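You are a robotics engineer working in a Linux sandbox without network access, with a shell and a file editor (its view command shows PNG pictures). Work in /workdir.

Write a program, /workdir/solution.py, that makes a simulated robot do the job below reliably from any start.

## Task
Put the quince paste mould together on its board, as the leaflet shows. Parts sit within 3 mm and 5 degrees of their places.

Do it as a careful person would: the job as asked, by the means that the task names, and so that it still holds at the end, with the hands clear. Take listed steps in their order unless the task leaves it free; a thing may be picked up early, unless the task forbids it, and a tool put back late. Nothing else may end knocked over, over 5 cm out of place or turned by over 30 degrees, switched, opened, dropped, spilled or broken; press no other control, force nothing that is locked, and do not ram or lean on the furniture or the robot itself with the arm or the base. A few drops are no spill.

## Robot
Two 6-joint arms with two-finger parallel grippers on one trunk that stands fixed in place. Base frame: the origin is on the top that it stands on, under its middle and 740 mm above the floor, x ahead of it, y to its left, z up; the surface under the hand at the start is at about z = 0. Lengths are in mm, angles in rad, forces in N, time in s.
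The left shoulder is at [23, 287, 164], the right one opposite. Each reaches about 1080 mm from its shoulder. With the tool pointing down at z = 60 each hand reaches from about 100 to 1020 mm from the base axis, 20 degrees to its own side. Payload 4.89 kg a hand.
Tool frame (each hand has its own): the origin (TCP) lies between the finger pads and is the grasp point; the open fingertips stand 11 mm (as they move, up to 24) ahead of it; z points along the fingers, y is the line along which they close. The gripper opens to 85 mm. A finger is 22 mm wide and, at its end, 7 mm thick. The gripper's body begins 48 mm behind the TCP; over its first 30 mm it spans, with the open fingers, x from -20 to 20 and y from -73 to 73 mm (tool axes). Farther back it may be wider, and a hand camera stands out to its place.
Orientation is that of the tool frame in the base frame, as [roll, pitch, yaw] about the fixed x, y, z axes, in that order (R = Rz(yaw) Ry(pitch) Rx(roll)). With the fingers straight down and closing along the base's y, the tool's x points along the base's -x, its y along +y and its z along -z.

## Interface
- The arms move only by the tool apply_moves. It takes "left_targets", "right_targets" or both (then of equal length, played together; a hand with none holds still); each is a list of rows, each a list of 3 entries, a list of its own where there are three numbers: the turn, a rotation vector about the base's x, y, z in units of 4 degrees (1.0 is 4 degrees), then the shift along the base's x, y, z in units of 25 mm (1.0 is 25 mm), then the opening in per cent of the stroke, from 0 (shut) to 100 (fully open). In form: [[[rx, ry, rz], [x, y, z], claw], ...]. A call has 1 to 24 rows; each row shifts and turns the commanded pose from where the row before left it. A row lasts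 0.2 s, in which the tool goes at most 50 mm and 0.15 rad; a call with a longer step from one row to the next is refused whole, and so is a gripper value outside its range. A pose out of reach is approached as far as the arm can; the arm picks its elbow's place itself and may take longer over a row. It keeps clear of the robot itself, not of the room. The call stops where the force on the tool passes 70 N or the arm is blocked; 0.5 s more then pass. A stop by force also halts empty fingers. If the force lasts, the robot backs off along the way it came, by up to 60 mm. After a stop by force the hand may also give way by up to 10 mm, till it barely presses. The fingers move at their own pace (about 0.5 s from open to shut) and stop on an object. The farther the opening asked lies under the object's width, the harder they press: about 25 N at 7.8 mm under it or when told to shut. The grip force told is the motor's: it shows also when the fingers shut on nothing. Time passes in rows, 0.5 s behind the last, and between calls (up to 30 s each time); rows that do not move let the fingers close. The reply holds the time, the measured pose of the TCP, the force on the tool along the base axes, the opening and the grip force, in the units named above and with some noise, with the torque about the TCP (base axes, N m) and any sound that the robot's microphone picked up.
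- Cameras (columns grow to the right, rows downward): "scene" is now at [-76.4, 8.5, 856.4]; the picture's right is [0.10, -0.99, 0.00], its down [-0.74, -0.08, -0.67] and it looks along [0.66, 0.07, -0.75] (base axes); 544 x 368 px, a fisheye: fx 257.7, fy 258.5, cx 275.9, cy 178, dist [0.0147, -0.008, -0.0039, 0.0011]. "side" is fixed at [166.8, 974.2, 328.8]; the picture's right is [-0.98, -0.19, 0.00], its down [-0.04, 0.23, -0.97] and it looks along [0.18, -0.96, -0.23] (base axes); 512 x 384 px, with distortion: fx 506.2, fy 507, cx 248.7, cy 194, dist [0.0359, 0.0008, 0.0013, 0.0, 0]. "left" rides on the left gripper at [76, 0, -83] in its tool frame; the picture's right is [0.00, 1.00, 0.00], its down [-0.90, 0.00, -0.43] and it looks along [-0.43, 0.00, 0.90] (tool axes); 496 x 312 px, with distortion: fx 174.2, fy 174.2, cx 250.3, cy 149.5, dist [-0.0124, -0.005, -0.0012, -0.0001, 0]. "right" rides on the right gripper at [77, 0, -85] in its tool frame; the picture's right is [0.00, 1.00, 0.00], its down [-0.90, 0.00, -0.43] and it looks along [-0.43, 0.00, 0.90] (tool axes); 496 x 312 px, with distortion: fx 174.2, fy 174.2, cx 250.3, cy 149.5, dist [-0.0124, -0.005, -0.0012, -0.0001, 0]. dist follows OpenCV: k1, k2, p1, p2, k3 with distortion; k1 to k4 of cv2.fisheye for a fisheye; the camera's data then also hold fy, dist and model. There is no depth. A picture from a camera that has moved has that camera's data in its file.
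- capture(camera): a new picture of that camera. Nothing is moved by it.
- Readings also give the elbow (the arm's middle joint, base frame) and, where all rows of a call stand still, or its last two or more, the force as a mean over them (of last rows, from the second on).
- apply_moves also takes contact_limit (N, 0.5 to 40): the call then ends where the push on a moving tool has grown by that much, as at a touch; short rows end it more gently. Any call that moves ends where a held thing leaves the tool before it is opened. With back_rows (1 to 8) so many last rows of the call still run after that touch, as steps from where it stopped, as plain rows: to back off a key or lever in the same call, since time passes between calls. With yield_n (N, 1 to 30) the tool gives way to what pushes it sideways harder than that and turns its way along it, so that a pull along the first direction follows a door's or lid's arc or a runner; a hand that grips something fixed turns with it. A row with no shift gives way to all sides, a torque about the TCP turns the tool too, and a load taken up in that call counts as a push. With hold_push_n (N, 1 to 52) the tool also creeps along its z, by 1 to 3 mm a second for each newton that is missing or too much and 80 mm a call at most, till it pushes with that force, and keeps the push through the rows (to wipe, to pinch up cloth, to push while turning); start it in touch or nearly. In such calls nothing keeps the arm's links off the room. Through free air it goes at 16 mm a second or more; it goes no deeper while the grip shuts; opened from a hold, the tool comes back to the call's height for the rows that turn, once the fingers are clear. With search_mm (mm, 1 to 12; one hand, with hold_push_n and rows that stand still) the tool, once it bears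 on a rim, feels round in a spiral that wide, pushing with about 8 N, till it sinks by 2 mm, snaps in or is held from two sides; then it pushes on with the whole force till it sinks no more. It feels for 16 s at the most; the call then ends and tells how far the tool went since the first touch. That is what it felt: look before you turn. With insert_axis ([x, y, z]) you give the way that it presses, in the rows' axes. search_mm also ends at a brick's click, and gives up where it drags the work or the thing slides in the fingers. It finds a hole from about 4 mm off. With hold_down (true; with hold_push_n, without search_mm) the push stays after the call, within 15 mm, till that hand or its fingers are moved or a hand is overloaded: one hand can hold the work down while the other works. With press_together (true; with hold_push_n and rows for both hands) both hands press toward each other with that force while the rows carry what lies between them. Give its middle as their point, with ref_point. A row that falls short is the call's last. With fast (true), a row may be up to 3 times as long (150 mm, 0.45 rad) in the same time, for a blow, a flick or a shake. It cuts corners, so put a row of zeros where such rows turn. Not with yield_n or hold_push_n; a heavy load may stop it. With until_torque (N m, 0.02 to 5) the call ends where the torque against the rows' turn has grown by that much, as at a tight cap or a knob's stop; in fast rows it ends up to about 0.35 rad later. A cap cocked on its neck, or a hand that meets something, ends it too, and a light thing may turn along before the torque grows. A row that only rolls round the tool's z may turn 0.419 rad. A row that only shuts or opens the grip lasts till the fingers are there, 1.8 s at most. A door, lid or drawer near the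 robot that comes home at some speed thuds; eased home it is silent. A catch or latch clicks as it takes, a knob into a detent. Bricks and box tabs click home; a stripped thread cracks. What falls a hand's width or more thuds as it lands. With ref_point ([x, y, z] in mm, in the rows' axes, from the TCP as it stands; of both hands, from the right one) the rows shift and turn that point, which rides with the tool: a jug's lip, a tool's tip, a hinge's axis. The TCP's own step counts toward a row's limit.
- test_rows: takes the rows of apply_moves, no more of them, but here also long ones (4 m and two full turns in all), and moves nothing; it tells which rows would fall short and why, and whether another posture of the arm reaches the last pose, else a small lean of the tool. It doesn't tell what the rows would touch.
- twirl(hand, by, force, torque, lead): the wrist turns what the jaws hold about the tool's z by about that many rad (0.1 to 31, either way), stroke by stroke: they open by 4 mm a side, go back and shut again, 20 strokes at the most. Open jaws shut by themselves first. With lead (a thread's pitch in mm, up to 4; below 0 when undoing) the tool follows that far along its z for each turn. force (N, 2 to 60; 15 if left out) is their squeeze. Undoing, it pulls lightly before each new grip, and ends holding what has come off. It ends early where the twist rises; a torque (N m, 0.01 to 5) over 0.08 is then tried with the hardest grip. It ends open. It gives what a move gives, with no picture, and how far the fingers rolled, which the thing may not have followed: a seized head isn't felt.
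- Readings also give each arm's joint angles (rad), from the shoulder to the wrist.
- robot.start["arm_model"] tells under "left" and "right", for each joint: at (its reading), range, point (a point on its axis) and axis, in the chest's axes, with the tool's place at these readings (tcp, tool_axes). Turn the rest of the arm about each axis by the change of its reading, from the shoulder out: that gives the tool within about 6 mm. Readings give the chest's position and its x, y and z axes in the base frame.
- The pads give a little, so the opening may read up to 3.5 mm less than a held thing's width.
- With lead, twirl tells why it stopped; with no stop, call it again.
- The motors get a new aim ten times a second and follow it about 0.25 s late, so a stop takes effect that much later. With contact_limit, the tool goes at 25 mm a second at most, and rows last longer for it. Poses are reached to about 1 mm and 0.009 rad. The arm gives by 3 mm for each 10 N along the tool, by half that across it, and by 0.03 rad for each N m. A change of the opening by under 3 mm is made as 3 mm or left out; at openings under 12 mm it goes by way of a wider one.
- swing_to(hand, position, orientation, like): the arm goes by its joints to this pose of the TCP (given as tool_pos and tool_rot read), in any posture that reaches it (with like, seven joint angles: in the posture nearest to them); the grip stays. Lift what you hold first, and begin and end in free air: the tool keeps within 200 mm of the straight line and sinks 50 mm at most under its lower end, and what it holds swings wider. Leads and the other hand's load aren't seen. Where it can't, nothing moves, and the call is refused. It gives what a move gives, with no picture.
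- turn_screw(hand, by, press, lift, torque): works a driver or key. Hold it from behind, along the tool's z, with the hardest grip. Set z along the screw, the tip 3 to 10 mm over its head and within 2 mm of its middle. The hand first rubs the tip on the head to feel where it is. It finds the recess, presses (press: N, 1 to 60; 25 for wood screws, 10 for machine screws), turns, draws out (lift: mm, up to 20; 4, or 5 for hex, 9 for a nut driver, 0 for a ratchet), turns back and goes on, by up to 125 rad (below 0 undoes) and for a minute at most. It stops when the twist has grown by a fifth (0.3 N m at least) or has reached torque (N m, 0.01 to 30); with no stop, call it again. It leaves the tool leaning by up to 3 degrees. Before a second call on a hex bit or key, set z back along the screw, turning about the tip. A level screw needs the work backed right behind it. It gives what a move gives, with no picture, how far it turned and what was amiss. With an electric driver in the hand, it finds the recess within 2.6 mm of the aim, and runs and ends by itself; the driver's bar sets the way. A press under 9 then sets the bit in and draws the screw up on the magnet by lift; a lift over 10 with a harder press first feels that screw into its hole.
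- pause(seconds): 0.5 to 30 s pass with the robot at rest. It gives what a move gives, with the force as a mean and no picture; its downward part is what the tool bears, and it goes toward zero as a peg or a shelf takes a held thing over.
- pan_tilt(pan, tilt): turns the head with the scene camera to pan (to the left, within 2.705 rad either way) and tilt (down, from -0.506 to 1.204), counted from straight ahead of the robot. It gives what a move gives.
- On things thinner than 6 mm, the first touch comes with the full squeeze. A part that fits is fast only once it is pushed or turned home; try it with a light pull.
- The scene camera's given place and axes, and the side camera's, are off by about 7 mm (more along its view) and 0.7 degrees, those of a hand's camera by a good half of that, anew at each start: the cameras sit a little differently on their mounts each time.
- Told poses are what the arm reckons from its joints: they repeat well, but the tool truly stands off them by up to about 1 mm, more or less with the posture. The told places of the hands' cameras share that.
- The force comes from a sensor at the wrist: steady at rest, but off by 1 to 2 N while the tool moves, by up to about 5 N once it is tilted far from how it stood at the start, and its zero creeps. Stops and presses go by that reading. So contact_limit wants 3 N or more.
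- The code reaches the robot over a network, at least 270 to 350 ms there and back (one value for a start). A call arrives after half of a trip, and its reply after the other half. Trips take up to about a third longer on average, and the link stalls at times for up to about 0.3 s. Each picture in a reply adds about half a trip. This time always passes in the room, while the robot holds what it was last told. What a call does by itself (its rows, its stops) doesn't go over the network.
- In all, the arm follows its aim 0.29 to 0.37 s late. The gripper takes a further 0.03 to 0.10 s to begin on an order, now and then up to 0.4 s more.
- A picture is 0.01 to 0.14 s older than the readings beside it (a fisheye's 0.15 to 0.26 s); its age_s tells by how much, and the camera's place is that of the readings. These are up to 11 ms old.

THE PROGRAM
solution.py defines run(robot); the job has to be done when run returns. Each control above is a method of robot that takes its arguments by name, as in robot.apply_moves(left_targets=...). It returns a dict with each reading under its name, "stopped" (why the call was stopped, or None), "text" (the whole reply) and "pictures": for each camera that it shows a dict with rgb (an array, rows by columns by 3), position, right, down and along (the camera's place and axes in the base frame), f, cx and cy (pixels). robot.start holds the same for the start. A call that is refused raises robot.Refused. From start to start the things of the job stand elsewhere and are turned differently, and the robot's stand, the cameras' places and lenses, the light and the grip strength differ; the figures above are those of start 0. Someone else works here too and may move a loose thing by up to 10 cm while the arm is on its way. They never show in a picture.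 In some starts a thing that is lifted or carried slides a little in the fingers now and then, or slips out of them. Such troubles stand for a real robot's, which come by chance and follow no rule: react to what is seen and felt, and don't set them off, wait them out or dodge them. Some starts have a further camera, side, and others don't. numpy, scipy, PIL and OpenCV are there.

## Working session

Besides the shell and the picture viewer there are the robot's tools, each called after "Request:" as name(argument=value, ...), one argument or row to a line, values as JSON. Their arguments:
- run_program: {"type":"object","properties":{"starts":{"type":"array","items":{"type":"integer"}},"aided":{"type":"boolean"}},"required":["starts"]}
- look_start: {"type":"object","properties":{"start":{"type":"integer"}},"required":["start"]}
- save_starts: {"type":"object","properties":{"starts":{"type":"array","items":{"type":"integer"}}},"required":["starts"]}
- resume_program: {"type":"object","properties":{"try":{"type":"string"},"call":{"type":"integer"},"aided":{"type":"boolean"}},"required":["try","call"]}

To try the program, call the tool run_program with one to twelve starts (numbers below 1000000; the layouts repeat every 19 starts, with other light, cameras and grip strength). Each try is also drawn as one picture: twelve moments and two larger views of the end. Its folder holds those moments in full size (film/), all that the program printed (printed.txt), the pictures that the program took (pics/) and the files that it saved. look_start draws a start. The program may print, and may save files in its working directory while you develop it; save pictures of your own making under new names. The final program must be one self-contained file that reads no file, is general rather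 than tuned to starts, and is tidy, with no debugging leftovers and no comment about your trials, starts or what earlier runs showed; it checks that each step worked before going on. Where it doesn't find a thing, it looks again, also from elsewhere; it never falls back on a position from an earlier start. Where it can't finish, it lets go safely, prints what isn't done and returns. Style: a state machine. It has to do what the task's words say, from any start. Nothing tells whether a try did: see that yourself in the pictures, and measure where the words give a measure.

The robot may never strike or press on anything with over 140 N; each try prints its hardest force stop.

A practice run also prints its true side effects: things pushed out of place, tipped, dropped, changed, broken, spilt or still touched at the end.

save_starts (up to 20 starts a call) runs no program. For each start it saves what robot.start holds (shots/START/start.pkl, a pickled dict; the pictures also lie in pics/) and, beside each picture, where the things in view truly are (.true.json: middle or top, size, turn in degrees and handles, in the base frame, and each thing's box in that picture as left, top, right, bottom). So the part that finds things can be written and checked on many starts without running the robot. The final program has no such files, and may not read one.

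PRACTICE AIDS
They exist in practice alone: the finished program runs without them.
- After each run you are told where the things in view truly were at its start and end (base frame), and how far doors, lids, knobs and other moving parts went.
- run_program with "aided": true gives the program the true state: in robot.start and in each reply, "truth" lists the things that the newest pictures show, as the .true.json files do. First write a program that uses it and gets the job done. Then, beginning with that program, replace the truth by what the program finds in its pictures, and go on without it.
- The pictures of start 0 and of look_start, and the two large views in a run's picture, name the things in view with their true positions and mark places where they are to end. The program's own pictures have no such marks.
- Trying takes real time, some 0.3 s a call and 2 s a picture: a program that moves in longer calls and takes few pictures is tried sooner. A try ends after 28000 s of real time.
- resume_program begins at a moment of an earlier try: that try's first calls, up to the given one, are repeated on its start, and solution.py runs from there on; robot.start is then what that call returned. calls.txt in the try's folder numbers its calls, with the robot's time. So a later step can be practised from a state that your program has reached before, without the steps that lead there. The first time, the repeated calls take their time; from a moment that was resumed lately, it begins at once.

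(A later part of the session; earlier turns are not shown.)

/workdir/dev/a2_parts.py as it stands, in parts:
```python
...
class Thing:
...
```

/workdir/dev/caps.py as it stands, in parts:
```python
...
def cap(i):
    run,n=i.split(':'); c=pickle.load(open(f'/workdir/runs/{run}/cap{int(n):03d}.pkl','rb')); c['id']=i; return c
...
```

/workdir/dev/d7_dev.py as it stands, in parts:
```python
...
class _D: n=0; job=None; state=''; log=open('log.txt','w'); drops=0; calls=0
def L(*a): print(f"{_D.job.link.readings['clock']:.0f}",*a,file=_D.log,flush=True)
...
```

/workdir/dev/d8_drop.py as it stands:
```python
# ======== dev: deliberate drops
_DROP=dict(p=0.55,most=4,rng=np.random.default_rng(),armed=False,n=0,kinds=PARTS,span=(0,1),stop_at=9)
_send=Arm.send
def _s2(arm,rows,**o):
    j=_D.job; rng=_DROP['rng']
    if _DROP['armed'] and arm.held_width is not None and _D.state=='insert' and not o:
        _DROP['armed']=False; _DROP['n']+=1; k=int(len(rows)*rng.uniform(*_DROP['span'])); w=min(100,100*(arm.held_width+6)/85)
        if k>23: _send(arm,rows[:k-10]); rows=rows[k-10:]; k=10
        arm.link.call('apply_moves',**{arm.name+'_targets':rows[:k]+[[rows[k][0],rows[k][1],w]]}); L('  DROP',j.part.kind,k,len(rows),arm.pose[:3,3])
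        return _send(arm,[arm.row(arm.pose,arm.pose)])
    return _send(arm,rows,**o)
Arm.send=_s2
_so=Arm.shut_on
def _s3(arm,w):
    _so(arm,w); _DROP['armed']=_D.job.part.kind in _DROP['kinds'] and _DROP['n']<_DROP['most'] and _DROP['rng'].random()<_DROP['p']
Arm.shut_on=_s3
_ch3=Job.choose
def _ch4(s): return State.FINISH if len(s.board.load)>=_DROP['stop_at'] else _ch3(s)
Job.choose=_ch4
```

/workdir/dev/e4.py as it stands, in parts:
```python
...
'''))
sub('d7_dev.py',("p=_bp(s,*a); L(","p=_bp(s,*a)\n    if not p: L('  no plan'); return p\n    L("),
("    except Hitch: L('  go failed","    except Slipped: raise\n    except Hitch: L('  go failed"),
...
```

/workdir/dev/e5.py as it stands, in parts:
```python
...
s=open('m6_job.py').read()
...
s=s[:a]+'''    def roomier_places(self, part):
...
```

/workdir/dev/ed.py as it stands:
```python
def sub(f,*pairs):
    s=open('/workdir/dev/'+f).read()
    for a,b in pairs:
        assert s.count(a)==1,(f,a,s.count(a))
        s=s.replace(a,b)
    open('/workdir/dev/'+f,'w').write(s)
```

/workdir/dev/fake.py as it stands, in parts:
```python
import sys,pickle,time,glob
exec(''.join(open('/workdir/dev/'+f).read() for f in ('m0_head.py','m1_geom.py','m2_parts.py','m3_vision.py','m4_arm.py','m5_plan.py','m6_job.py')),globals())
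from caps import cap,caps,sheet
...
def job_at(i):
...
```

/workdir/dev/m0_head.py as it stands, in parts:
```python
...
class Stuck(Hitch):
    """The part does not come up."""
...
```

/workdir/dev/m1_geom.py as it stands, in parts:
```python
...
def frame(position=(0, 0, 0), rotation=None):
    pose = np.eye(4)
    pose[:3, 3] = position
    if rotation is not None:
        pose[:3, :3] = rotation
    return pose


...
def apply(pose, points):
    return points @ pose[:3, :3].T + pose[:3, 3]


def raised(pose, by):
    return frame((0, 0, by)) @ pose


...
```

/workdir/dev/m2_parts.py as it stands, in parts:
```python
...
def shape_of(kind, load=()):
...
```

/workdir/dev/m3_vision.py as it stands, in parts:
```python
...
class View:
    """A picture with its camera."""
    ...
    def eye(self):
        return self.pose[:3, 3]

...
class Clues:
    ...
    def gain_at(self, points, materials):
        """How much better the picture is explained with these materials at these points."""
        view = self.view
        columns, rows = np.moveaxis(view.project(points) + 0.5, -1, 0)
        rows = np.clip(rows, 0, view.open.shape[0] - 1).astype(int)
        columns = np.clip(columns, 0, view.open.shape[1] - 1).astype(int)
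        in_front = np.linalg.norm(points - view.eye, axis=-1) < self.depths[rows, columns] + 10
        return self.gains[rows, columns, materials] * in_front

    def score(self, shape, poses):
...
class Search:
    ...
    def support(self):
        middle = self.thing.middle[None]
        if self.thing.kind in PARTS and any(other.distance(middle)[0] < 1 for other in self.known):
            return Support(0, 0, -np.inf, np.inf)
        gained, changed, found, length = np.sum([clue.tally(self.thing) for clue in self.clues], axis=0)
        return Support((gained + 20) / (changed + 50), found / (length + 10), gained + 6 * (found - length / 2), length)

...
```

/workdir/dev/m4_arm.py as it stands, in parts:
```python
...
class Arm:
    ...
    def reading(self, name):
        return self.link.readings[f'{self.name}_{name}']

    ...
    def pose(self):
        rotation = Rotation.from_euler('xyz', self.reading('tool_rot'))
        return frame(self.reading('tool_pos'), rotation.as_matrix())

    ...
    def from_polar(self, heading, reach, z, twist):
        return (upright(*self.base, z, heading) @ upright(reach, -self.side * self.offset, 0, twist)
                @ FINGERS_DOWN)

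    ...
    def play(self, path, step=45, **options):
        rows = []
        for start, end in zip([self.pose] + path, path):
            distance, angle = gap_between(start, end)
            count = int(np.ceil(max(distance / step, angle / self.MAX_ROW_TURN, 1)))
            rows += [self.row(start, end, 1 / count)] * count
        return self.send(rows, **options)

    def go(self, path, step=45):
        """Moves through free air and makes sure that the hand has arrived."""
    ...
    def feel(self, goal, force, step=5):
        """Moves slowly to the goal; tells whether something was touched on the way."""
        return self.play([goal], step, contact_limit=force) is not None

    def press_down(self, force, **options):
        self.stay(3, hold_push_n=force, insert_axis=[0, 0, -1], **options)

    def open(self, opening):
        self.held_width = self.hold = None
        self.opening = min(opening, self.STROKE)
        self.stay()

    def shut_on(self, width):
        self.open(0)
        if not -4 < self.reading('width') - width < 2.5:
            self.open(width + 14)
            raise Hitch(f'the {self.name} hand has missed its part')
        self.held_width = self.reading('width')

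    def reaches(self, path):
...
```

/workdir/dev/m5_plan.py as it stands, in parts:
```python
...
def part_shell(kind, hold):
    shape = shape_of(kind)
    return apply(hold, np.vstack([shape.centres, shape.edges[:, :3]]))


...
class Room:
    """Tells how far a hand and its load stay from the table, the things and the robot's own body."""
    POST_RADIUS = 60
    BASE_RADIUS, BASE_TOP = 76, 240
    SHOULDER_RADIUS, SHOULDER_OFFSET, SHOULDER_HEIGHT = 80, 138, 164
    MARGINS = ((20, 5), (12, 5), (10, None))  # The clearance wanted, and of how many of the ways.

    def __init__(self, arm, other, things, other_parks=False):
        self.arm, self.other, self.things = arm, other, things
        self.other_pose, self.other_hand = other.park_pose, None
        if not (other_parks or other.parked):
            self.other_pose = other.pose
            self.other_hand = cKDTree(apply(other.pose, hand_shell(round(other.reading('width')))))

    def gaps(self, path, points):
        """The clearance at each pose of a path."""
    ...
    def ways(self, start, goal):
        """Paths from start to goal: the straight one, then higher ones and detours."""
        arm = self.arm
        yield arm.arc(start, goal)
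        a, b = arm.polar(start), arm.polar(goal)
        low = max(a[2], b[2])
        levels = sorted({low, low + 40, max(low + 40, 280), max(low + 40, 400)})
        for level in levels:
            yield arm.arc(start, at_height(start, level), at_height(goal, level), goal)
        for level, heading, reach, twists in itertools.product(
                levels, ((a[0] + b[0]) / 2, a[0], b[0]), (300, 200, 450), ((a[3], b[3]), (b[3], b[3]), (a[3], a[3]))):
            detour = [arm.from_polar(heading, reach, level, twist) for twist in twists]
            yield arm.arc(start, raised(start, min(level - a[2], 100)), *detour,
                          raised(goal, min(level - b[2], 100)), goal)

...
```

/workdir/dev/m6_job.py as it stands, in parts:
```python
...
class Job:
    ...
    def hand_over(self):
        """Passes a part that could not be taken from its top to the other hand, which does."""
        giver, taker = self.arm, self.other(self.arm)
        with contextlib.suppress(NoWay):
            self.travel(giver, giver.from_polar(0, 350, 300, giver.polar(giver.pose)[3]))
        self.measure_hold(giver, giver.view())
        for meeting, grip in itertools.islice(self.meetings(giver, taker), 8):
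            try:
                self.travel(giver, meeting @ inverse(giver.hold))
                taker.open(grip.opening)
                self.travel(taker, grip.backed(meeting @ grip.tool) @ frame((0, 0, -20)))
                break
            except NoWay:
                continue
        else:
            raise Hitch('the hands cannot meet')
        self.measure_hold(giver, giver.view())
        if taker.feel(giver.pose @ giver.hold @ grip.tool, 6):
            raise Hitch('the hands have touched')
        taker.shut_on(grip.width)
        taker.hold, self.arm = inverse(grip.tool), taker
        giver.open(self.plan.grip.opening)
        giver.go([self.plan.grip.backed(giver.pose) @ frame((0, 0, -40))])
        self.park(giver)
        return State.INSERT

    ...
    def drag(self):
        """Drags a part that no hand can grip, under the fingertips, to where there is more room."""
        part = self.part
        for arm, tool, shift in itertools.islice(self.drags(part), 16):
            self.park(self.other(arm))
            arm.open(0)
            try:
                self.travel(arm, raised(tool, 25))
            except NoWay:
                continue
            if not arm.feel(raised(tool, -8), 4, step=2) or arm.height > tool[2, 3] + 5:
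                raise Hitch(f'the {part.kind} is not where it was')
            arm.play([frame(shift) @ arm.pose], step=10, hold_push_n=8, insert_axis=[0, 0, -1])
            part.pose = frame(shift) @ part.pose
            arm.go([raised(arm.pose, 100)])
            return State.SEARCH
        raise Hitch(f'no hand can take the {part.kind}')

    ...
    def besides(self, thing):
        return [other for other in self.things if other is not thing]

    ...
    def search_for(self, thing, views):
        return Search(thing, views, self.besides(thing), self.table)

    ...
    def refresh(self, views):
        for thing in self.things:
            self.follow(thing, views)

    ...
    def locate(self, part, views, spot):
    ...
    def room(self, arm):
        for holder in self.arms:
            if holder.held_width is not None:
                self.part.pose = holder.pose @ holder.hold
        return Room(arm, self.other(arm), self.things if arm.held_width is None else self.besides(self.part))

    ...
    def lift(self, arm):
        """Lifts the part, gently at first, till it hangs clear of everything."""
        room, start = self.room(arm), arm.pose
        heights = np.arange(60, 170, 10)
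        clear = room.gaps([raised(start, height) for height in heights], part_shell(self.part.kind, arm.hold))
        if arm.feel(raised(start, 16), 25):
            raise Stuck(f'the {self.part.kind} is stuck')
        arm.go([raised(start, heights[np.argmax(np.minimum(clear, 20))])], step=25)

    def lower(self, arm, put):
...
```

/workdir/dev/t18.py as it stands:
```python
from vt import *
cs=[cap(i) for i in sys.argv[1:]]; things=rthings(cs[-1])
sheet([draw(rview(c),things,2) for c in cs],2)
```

```bash
cd /workdir/runs; F='HITCH|DROP|HAND_OVER|top False|n=4 |go failed|DRAG|no plan|lowered';  awk '/DRAG/{d=1} /SEARCH/{d=0} d&&/move/{print; next} /'"$F"'/{print}' 027_start103/log.txt | sed 's/  */ /g; s/stopped in row.*tool got//' | cut -c1-130 | tail -n +51 | grep -v -E "no plan|DRAG$"; echo == 105; grep -E "$F" 027_start105/log.txt | sed 's/  */ /g' | cut -c1-130 | tail -n +8; grep -n -A3 "^48[0-9]" 027_start105/calls.txt | head -0; head -3 027_start105/calls.txt | cut -c1-300; cd ../dev; grep -m12 cap ../runs/027_start103/log.txt | tail -3; python3 t18.py 027_start103:16 027_start103:18 027_start105:46 027_start105:45
```

```text
763 move {'contact_limit': 4}  [461.9 -29.4 45.7] [0.0, 0.1, 1.8] 0.0 
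763 HITCH Hitch('the side is not where it was') ['drag:1200']
804 side n=4 v=5 c=0.93 e=0.90 m=32057 x=1167 at [456.2 -30.7 16. ] d [-0.1 0. 0.2 -1.6 0. 0. ] err [ 0.2 -0.7 0. ] tilt 72
837 move {'contact_limit': 4}  [455.7 -31. 47.4] [-0.2, 0.8, 1.4] 0.0 
842 move {'hold_push_n': 8, 'insert_axis': [0, 0, -1]} None [ 453.6 -250.8 25.3] [-0.1, -0.2, 0.6] 0.0 
875 side n=4 v=5 c=0.94 e=0.76 m=19325 x=992 at [459.2 -31.2 12.7] d [ -0.7 1.4 69.5 -0.6 -179.9 -4. ] err [ 1.2 1.8 -3.3] tilt 73
906 move {'contact_limit': 4}  [459.3 -31.1 46.3] [0.9, -0.2, 0.0] 0.0 
907 move {'hold_push_n': 8, 'insert_axis': [0, 0, -1]} None [460.6 -12.8 46.3] [1.0, -3.9, 9.0] 0.0 
946 side n=4 v=5 c=0.93 e=0.91 m=32760 x=1275 at [459.3 -18.6 15.5] d [-0. -0.4 0.3 -2.7 -0. 0.1] err [ 0.3 -0.6 -0.5] tilt 73
980 move {'contact_limit': 4}  [459. -19.4 46.8] [-0.2, -0.6, 0.6] 0.0 
984 move {'hold_push_n': 8, 'insert_axis': [0, 0, -1]} None [ 454.7 -198.4 35.7] [0.6, 4.5, 8.8] 0.0 
1027 side n=4 v=5 c=0.92 e=0.87 m=30634 x=1722 at [ 458.3 -153.5 5.9] d [ 0. 0.1 -0. 0.1 0. -0. ] err [ 0.3 -0.5 -0.1] tilt 90
1060 move {'contact_limit': 4}  [ 458.4 -154.5 35.8] [-0.5, 0.3, 0.6] 0.0 
1062 move {'hold_push_n': 8, 'insert_axis': [0, 0, -1]} None [ 458.9 -193.6 35.7] [-0.6, 4.2, 7.2] 0.0 
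1103 side n=4 v=5 c=0.92 e=0.85 m=32614 x=1850 at [ 458.9 -191.3 6. ] d [ 0.1 0.1 -0. 0.1 -0. -0.1] err [-0.1 -0.3 0. ] tilt 90
1103 plan right 12.7 top False w 70.0 [75. 12.2 35. 90. 0. 0. ] tilt 0 lean 0
1118 plan right 12.8 top False w 70.0 [75. 12.2 35. 90. 0. 0. ] tilt 2 lean 0
1134 HAND_OVER
1196 lowered side True [-2.4 -0.9 -0.3] slid 25.1
1242 DROP side 17 26 [382.7 58.1 171.8]
1244 HITCH Slipped('the left hand has lost its part') ['insert:1150', 'travel:1531', '_go2:1669', 'go:759', 'play:754', '_s2:1688'
1265 side n=4 v=5 c=0.92 e=0.94 m=35887 x=2111 at [365.4 141.3 5.8] d [ -0.3 -0. 0.2 0.1 -3.3 -179.7] err [-1.6 -1.7 -0.2] tilt 90
1290 move {'contact_limit': 4}  [365.6 141.3 35.8] [0.0, -0.4, 1.1] 0.0 
1292 move {'hold_push_n': 8, 'insert_axis': [0, 0, -1]} None [287.1 137. 35.8] [4.0, 0.7, 7.2] 0.0 
1313 side n=4 v=5 c=0.92 e=0.95 m=35581 x=2616 at [287.6 137.4 5.4] d [ -0. 0.1 -0. -0. -0.2 -180. ] err [-1.4 -1.6 -0.6] tilt 90
1313 plan left 10.4 top False w 70.0 [ 25. -12.2 35. -90. -0. -0. ] tilt 0 lean 0
1331 plan left 10.4 top False w 70.0 [ 25. -12.2 35. -90. -0. -0. ] tilt 0 lean 0
1346 HAND_OVER
1399 lowered side True [ 1.2 -0.4 0.8] slid 27.2
== 105
244 DROP side 17 20 [218.6 100.5 183.8]
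246 HITCH Slipped('the right hand has lost its part') ['insert:1150', 'travel:1531', '_go2:1669', 'go:759', 'play:754', '_s2:1688'
271 side n=4 v=5 c=0.91 e=0.95 m=29984 x=1682 at [124.8 49.5 5.5] d [ 0. -0.1 0. -0.2 0. -0. ] err [ 0.8 -0.5 -0.5] tilt 90
271 plan right 10.1 top False w 70.0 [ 25. 12.2 35. 0. 127.3 -127.3] tilt 2 lean 0
315 plan left 10.6 top False w 70.0 [25. 12.2 35. 90. 0. 0. ] tilt 3 lean 0
315 plan right 10.1 top False w 70.0 [ 25. 12.2 35. 0. 127.3 -127.3] tilt 3 lean 0
326 plan right 11.5 top False w 70.0 [ 50. 12.2 35. 0. 127.3 -127.3] tilt 4 lean 0
344 HAND_OVER
399 DROP side 10 14 [219.3 50. 218. ]
401 HITCH Slipped('the left hand has lost its part') ['insert:1150', 'travel:1531', '_go2:1669', 'go:759', 'play:754', '_s2:1688',
427 side n=4 v=5 c=0.97 e=0.90 m=41276 x=1708 at [255.7 34.4 36.4] d [-0.2 0.1 0. -0.5 0. 0.1] err [ 0.7 -0.6 -0.6] tilt 90
427 plan left 8.3 top False w 70.0 [ 0. 12.2 35. 90. 0. 0. ] tilt 2 lean 0
447 plan left 8.3 top False w 70.0 [ 0. 12.2 35. 90. 0. 0. ] tilt 1 lean 0
460 HAND_OVER
488 HITCH Hitch('the right hand has missed its part') ['hand_over:1139', '_s3:1693', 'shut_on:783']
494 HITCH Slipped('the left hand has lost its part') ['back_off:1214', 'put_down:1577', 'lift:1547', '_go2:1669', 'go:759', 'play:
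525 side n=4 v=5 c=0.92 e=0.86 m=31957 x=2104 at [338.6 -31.5 59.8] d [ 0.2 1.1 0.2 0.1 0.9 179.6] err [ 0.6 -0.5 -0.2] tilt 88
542 plan right 9.8 top False w 70.0 [ 0. -12.2 35. 0. 127.3 127.3] tilt 12 lean 0
556 plan right 9.3 top False w 70.0 [ 0. -12.2 35. 0. 127.3 127.3] tilt 12 lean 0
570 HAND_OVER
606 DROP side 13 17 [250.1 82.3 135.6]
607 HITCH Slipped('the left hand has lost its part') ['insert:1150', 'travel:1531', '_go2:1669', 'go:759', 'play:754', '_s2:1688',
634 side n=4 v=5 c=0.90 e=0.85 m=25920 x=1535 at [159. 49. 13.3] d [ -1.2 7.7 -0.7 -0.4 8. -179.2] err [ 2. -1. -2.7] tilt 107
634 no plan
634 DRAG
683 side n=4 v=4 c=0.92 e=0.93 m=25928 x=1655 at [154.1 49.4 5.7] d [ 0.6 0.4 0.3 -0.3 -0.1 179.5] err [ 0.1 -0.6 -0.3] tilt 90
683 no plan
683 DRAG
737 side n=4 v=4 c=0.91 e=0.89 m=25036 x=1774 at [123. 61.5 5.5] d [ -0. 1.3 0.2 0. 2.5 -180. ] err [-1. -0.5 -0.5] tilt 90
752 plan right 9.9 top False w 70.0 [ 12. -12.2 35. 0. 127.3 127.3] tilt 2 lean 0
763 plan right 9.3 top False w 70.0 [ 12. -12.2 35. 0. 127.3 127.3] tilt 0 lean 0
778 HAND_OVER
814 DROP side 13 17 [230.8 2.7 134.4]
816 HITCH Slipped('the left hand has lost its part') ['insert:1150', 'travel:1531', '_go2:1669', 'go:759', 'play:754', '_s2:1688',
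842 side n=4 v=5 c=0.94 e=0.91 m=39097 x=2164 at [228.5 52.9 39.6] d [ -0.1 2.3 0.1 0.1 2.9 -179.5] err [-0.5 -0.1 -0.4] tilt 84
858 plan right 9.1 top False w 70.0 [ 0. -12.2 35. 0. 127.3 127.3] tilt 7 lean 0
872 plan right 8.6 top False w 70.0 [ 0. -12.2 35. 0. 127.3 127.3] tilt 6 lean 0
886 HAND_OVER
928 lowered side True [-1. -0.7 -0.4] slid 25.7
1004 lowered side True [-2.4 -0.1 1.9] slid -0.1
1 1.6 s apply_moves
2 1.9 s test_rows
3 6.8 s apply_moves
82   cap 9 left
107   cap 10 left
110   cap 11 left
```

View /workdir/v/a.png

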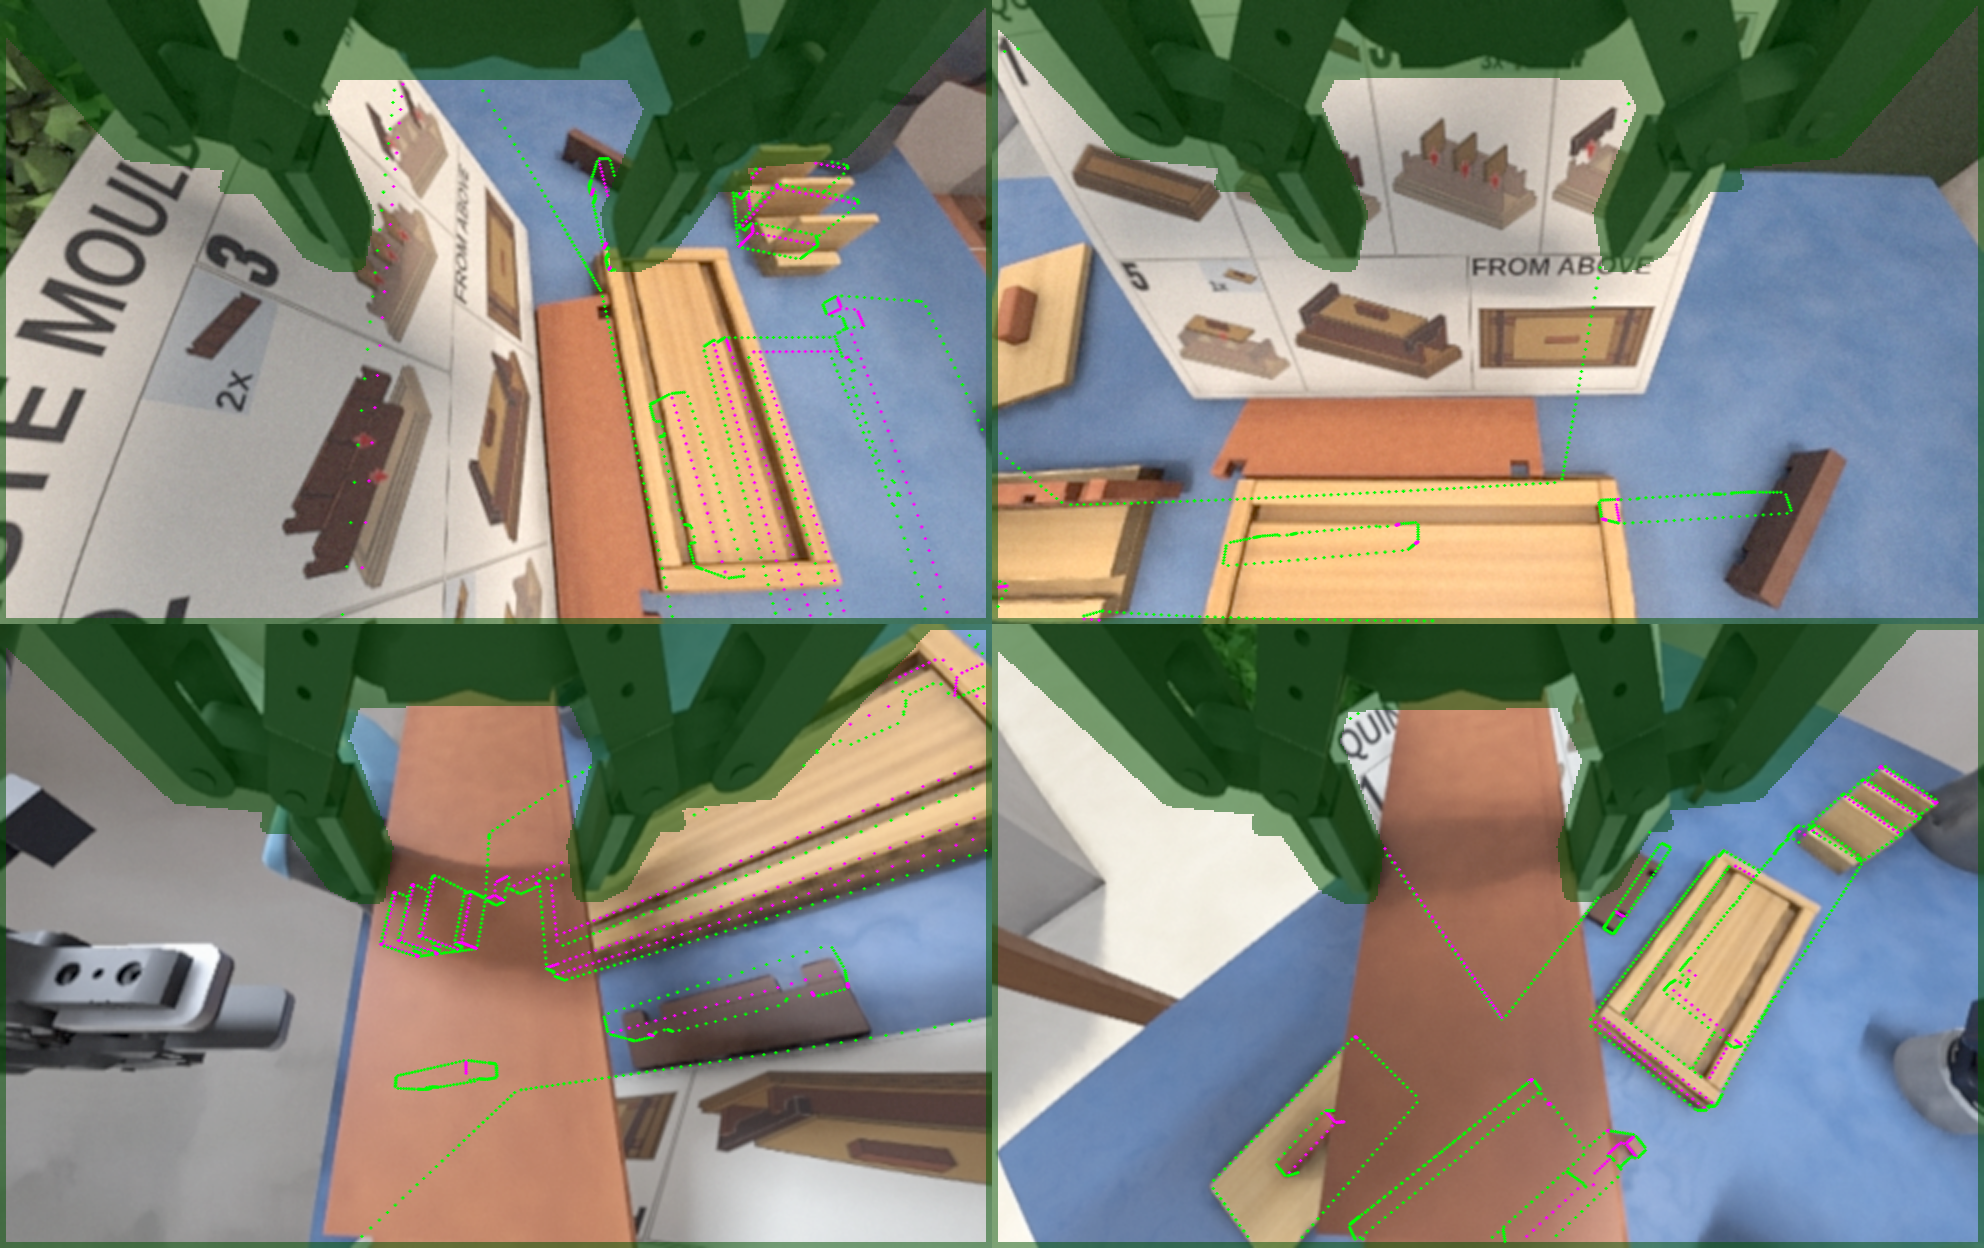

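```bash
cd /workdir/dev; cat > t28.py <<'E'
# re-run locate on every SEARCH tour of some runs
from fake import *
import re
NAMES={'mould side':'side','cross wall':'wall','dark tie bar':'bar','mould lid':'lid'}
def tool(c): h=c['cam']; return frame(c[h+'_tool_pos'],Rotation.from_euler('xyz',c[h+'_tool_rot']).as_matrix())
bad=tot=0
for run in sys.argv[1:]:
    run,_,sel=run.partition('@'); ids=[];tours=[]
    for l in open(f'/workdir/runs/{run}/log.txt'):
        w=l.split()
        if w[1].isupper() and w[1]!='DROP': ids=[]
        if w[1]=='cap': ids=ids+[int(w[2])] if w[3]!='scene' else []
        if w[2:3]==['n=4'] and ids: tours.append((w[1],ids[-int(w[3][2:]):],l)); ids=[]
    for k,(kind,ids,l) in enumerate(tours):
        if sel and k not in eval(sel): continue
        cs=[cap(f'{run}:{i}') for i in ids]; j=job_at(f'{run}:{ids[-1]}'); part=Thing(kind,np.eye(4)); j.things=j.besides(j.part)
        views=[View(c,c['mount'][c['cam']],tool(c),c[c['cam']+'_width']) for c in cs]; j.refresh(views)
        tr=[np.array(x['centre']) for c in cs for x in c['truth'] if NAMES.get(x['name'])==kind]
        known=[t.middle for t in j.things if t.kind==kind]+[apply(t.pose@s.pose,shape_of(kind).middle) for t in j.things for s in t.load if s.kind==kind]
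        tr=[x for x in tr if all(np.linalg.norm(x-m)>9 for m in known)]
        t=time.time(); ok=j.locate(part,views,np.mean([apply(tool(c),np.array([35.,0,0])) for c in cs[:1]],0)); s=j.search_for(part,views).support()
        e=min([part.middle-x for x in tr],key=np.linalg.norm) if tr else np.full(3,99.); tot+=1; b=np.linalg.norm(e)>4; bad+=b
        if b or sel: print(run,k,ids[0],kind,ok,f'c={s.colours:.2f} e={s.edges:.2f} m={s.merit:.0f}',part.middle,'err',e,round(time.time()-t))
print(bad,'bad of',tot)
E
python3 t28.py '027_start103@range(10)' > /tmp/a.txt & cat > e7.py <<'E'
from ed import sub
import time; time.sleep(3)
sub('m3_vision.py',("        return self.gains[rows, columns, materials] * in_front\n","        return self.gains[rows, columns, materials] * (in_front & (points[..., 2] > -3))\n"))
sub('m5_plan.py',("sorted({low, low + 40, max(low + 40, 280), max(low + 40, 400)})","sorted({low, low + 30, low + 60, max(low + 100, 230), max(low + 100, 400)})"),
("((20, 5), (12, 5), (10, None))","((20, 4), (12, 5), (10, None))"))
sub('m4_arm.py',('''    def shut_on(self, width):
        self.open(0)
        if not -4 < self.reading('width') - width < 2.5:
''','''    def shut_on(self, width, excess=2.5):
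        self.open(0)
        if not -4 < self.reading('width') - width < excess:
'''),("        self.held_width = self.reading('width')\n","        self.held_width = min(self.reading('width'), width)\n"))
sub('m6_job.py',("taker.shut_on(grip.width)","taker.shut_on(grip.width, excess=8)"),
("giver.from_polar(0, 350, 300,","giver.from_polar(0, 300, 180,"),
("            arm.play([frame(shift) @ arm.pose], step=10,","            arm.press_down(8)\n            arm.play([frame(shift) @ arm.pose], step=7,"),
('''        room, start = self.room(arm), arm.pose
        heights = np.arange(60, 170, 10)
        clear = room.gaps([raised(start, height) for height in heights], part_shell(self.part.kind, arm.hold))
        if arm.feel(raised(start, 16), 25):
            raise Stuck(f'the {self.part.kind} is stuck')
        arm.go([raised(start, heights[np.argmax(np.minimum(clear, 20))])], step=25)
''','''        start, points = arm.pose, part_shell(self.part.kind, arm.hold)
        poses = [start] + [raised(start, height) for height in range(60, 170, 10)]
        first_clear = self.room(arm).gaps(poses, points).clip(max=20).argmax()
        if first_clear > 0:
            if arm.feel(raised(start, 16), 25):
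                raise Stuck(f'the {self.part.kind} is stuck')
            arm.go([poses[first_clear]], step=25)
'''))
sub('d8_drop.py',("def _s3(arm,w):\n    _so(arm,w);","def _s3(arm,w,**k):\n    _so(arm,w,**k);"))
open('d7_dev.py','a').write('''_op=Arm.open
def _op2(s,w):
    _op(s,w)
    if w==0 and _D.state in('pick','hand_over'): L('  shut',s.reading('width'),s.reading('ft_force'))
Arm.open=_op2
''')
E
python3 e7.py; python3 t28.py '027_start103@range(10)'; wait; cat /tmp/a.txt
```

```text
027_start103 0 10 side True c=0.95 e=0.86 m=28629 [460.  -10.3  14.6] err [-2.  -1.3 -1.4] 14
027_start103 1 15 side True c=0.94 e=0.85 m=32070 [457.5 -10.5  15.9] err [-1.5 -0.5 -0.1] 17
027_start103 2 20 side True c=0.94 e=0.84 m=20836 [457.3 -21.3  17. ] err [-2.7 -1.3  1. ] 19
027_start103 3 25 side True c=0.95 e=0.82 m=31588 [457.4 -21.2  16. ] err [-1.6 -1.2 -0. ] 17
027_start103 4 36 side True c=0.94 e=0.70 m=19427 [461.1 -22.3   7.9] err [ 1.1  2.7 -8.1] 16
027_start103 5 41 side True c=0.96 e=0.79 m=23154 [461.5 -24.8  17.9] err [1.5 1.2 1.9] 17
027_start103 6 46 side True c=0.93 e=0.86 m=32496 [458.5 -25.9  16.2] err [1.5 0.1 0.2] 17
027_start103 7 51 side True c=0.96 e=0.79 m=23196 [460.9 -26.7  19. ] err [1.9 0.3 3. ] 18
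027_start103 8 56 side True c=0.93 e=0.86 m=32055 [457.6 -27.8  16.2] err [ 0.6 -0.8  0.2] 19
027_start103 9 61 side True c=0.95 e=0.81 m=23524 [460.9 -30.   19.7] err [ 1.9 -0.   3.7] 18
2 bad of 10
027_start103 0 10 side True c=0.95 e=0.70 m=25666 [460.1 -13.    3.7] err [ -1.9  -4.  -12.3] 16
027_start103 1 15 side True c=0.95 e=0.85 m=32076 [457.5 -10.5  15.9] err [-1.5 -0.5 -0.1] 18
027_start103 2 20 side True c=0.94 e=0.76 m=19377 [457.7 -19.9   5.6] err [ -2.3   0.1 -10.4] 19
027_start103 3 25 side True c=0.95 e=0.83 m=31514 [457.3 -21.2  15.7] err [-1.7 -1.2 -0.3] 17
027_start103 4 36 side True c=0.93 e=0.80 m=20638 [459.2 -23.6  19.8] err [-0.8  1.4  3.8] 17
027_start103 5 41 side True c=0.94 e=0.67 m=20903 [461.6 -25.1   5.5] err [  1.6   0.9 -10.5] 17
027_start103 6 46 side True c=0.93 e=0.84 m=32243 [458.5 -25.9  16.4] err [1.5 0.1 0.4] 18
027_start103 7 51 side True c=0.94 e=0.67 m=20843 [461.3 -26.3   4.5] err [  2.3   0.7 -11.5] 18
027_start103 8 56 side True c=0.93 e=0.86 m=32068 [457.6 -27.7  16.1] err [ 0.6 -0.7  0.1] 19
027_start103 9 61 side True c=0.94 e=0.57 m=20091 [461.7 -28.8   4.3] err [  2.7   1.2 -11.7] 18
6 bad of 10
```

```bash
cd /workdir; ls; ls dev; wc -l dev/m*.py; cat dev/build.sh; cat dev/d7_dev.py; cat dev/d8_drop.py; cat dev/d8b.py; ls runs | tail -20
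```

```text
dev
pics
runs
shots
solution.py
start0
v
a2_parts.py
a6_job.py
build.sh
caps.py
cols.pkl
d7_dev.py
d8_drop.py
d8b.py
e4.py
e5.py
e6.py
e7.py
ed.py
fake.py
gauss.pkl
ins.py
layouts.json
m0_head.py
m1_geom.py
m2_parts.py
m3_vision.py
m4_arm.py
m5_plan.py
m6_job.py
meas.py
mkresume.py
mont.py
mounts.pkl
mounts.py
mounts0.pkl
old
shapefit.py
t1.py
t10.py
t11.py
t12.py
t13.py
t14.py
t15.py
t16.py
t17.py
t18.py
t19.py
t2.py
t20.py
t21.py
t26.py
t27.py
t28.py
t3.py
t4.py
t5.py
t6.py
t7.py
t8.py
t9.py
vt.py
   33 dev/m0_head.py
   53 dev/m1_geom.py
  152 dev/m2_parts.py
  387 dev/m3_vision.py
  168 dev/m4_arm.py
  173 dev/m5_plan.py
  635 dev/m6_job.py
   19 dev/meas.py
   16 dev/mkresume.py
   16 dev/mont.py
   13 dev/mounts.py
 1665 total
#!/bin/bash
cd /workdir/dev; cat m0_head.py m1_geom.py m2_parts.py m3_vision.py m4_arm.py m5_plan.py m6_job.py "$@" > ../solution.py; python3 -c "import ast;ast.parse(open('/workdir/solution.py').read())"; wc -l ../solution.py


# ======== dev hooks
import pickle, time, traceback
_NAMES={'mould side':'side','cross wall':'wall','dark tie bar':'bar','mould lid':'lid','mould board':'board','leaflet':'leaflet','long rack':'long_rack','short rack':'short_rack'}
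np.set_printoptions(precision=1,suppress=True,linewidth=170)
class _D: n=0; job=None; state=''; log=open('log.txt','w'); drops=0; calls=0
def L(*a): print(f"{_D.job.link.readings['clock']:.0f}",*a,file=_D.log,flush=True)
def _six(T): return np.r_[T[:3,3],np.degrees(turn_of(T[:3,:3]))]
_pic=Link.picture
def _picture(s,cam):
    p=_pic(s,cam); j=_D.job; d=dict(p); d.update(tag=_D.state+' '+(j.steps_left[0].kind if j.steps_left else ''),cam=cam,truth=s.readings.get('truth'))
    for h in ('left','right'):
        for k in ('_tool_pos','_tool_rot','_width'): d[h+k]=s.readings[h+k]
    d['mount']={a.name:a.mount for a in j.arms}; d['things']=[(t.kind,t.pose.copy(),[tuple(x) for x in t.load],t is j.part) for t in j.things]; d['table']=None if j.table is None else (j.table[0],j.table[-1])
    pickle.dump(d,open(f'cap{_D.n:03d}.pkl','wb')); L('  cap',_D.n,cam); _D.n+=1
    return p
Link.picture=_picture
_call=Link.call
def _c(s,name,**a):
    _D.calls+=1; r=_call(s,name,**a)
    if name=='apply_moves' and (r['stopped'] or 'hold_push_n' in a):
        h='left' if 'left_targets' in a else 'right'
        L('  move',{k:v for k,v in a.items() if 'targ' not in k},r['stopped'],np.array(r[h+'_tool_pos']),r[h+'_ft_force'],r[h+'_width'],r['text'][:260].replace('\n',' ') if 'search_mm' in a else '')
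    if name=='test_rows' and 'every row is in reach' not in r['text']: L('  test_rows',r['text'][:200].replace('\n',' '))
    return r
Link.call=_c
def _wrap(name):
    f=getattr(Job,name)
    def g(s):
        _D.job=s; _D.state=name; t=time.process_time(); L(name.upper())
        try: return f(s)
        except Hitch as e: L('HITCH',repr(e),[f'{x.name}:{x.lineno}' for x in traceback.extract_tb(e.__traceback__)[1:]]); raise
        finally:
            if time.process_time()-t>5: L('  cpu',round(time.process_time()-t,1))
    setattr(Job,name,g)
for _s in State: _wrap(_s.name.lower())
_settle=Search.settle
def _st(s,poses,*a,**k):
    p0=poses[0]; r=_settle(s,poses,*a,**k); th=s.thing; e=''
    tr=[x for x in (_D.job.link.readings.get('truth') or []) if _NAMES.get(x['name'])==th.kind]
    if tr and th.kind in GRIP_DEPTH:
        x=min(tr,key=lambda x:np.linalg.norm(x['centre']-th.middle)); e=f"err {th.middle-x['centre']} tilt {x['tilt']}"
    L(f'  {th.kind} n={len(poses)} v={len(s.views)} c={r.colours:.2f} e={r.edges:.2f} m={r.merit:.0f} x={r.extent:.0f}','at',th.middle,'d',_six(inverse(p0)@th.pose),e); return r
Search.settle=_st
_bp=Job.best_plan
def _b(s,*a):
    p=_bp(s,*a)
    if not p: L('  no plan'); return p
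    L('  plan',p.arm.name,round(p.cost,1),'top',p.grip.from_top,'w',p.grip.width,_six(p.grip.tool),'tilt',round(np.degrees(np.arccos(np.clip(-p.tool[2,2],-1,1)))),'lean',round(np.degrees(turn_of(p.lean[:3,:3])[0]))); return p
Job.best_plan=_b
_lo=Job.lower
def _l(s,arm,put):
    r=_lo(s,arm,put); L('  lowered',s.seat.kind,r,(inverse(s.board.pose@s.seat.pose)@arm.pose@arm.hold)[:3,3],'slid',round(inverse(arm.hold)[2,3]-s.plan.grip.tool[2,3],1)); return r
Job.lower=_l
_cal=Job.calibrate
def _ca(s,arm): _cal(s,arm); L('  mount',arm.name,_six(arm.mount),'board',_six(s.board.pose))
Job.calibrate=_ca
_bo=Job.back_off; _H=[]
def _bo2(s):
    global MAX_SETBACKS
    _H.append(sum(1 for l in open('log.txt') if 'HITCH' in l and 'Slipped' not in l))
    if _H[-1]>=LIMIT: MAX_SETBACKS=0
    return _bo(s)
Job.back_off=_bo2
LIMIT=4
_go=Arm.go
def _go2(s,path,step=45):
    a=s.pose
    try: return _go(s,path,step)
    except Slipped: raise
    except Hitch: L('  go failed from',_six(a),'to',_six(path[-1]),'at',_six(s.pose),'n',len(path),s.reading('ft_force'),s.link.readings['text'][-300:].replace('\n',' ')); raise
Arm.go=_go2
_ch=Job.choose
def _ch2(s):
    if not s.part:
        pickle.dump(dict(things=[(t.kind,t.pose,[tuple(x) for x in t.load]) for t in s.things],table=(s.table[0],s.table[-1]),mount={a.name:(a.mount,a.calibrated,a.opening) for a in s.arms},arm=s.arm.name,model=s.link.readings['arm_model'],calls=_D.calls),open(f'state{len(s.board.load)}.pkl','wb'))
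    return _ch(s)
Job.choose=_ch2
_op=Arm.open
def _op2(s,w):
    _op(s,w)
    if w==0 and _D.state in('pick','hand_over'): L('  shut',s.reading('width'),s.reading('ft_force'))
Arm.open=_op2
# ======== dev: deliberate drops
_DROP=dict(p=0.55,most=4,rng=np.random.default_rng(),armed=False,n=0,kinds=PARTS,span=(0,1),stop_at=9)
_send=Arm.send
def _s2(arm,rows,**o):
    j=_D.job; rng=_DROP['rng']
    if _DROP['armed'] and arm.held_width is not None and _D.state=='insert' and not o:
        _DROP['armed']=False; _DROP['n']+=1; k=int(len(rows)*rng.uniform(*_DROP['span'])); w=min(100,100*(arm.held_width+6)/85)
        if k>23: _send(arm,rows[:k-10]); rows=rows[k-10:]; k=10
        arm.link.call('apply_moves',**{arm.name+'_targets':rows[:k]+[[rows[k][0],rows[k][1],w]]}); L('  DROP',j.part.kind,k,len(rows),arm.pose[:3,3])
        return _send(arm,[arm.row(arm.pose,arm.pose)])
    return _send(arm,rows,**o)
Arm.send=_s2
_so=Arm.shut_on
def _s3(arm,w,**k):
    _so(arm,w,**k); _DROP['armed']=_D.job.part.kind in _DROP['kinds'] and _DROP['n']<_DROP['most'] and _DROP['rng'].random()<_DROP['p']
Arm.shut_on=_s3
_ch3=Job.choose
def _ch4(s): return State.FINISH if len(s.board.load)>=_DROP['stop_at'] else _ch3(s)
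Job.choose=_ch4
_DROP.update(p=0.85,most=5,kinds={'side'},span=(0.55,1),stop_at=2); LIMIT=6
022_start69
022_start75
023_start0
024_start0
025_start76
025_start77
025_start78
025_start83
025_start84
025_start85
025_start86
025_start94
026_start83
026_start84
026_start85
026_start94
027_start103
027_start105
027_start107
027_start113
```

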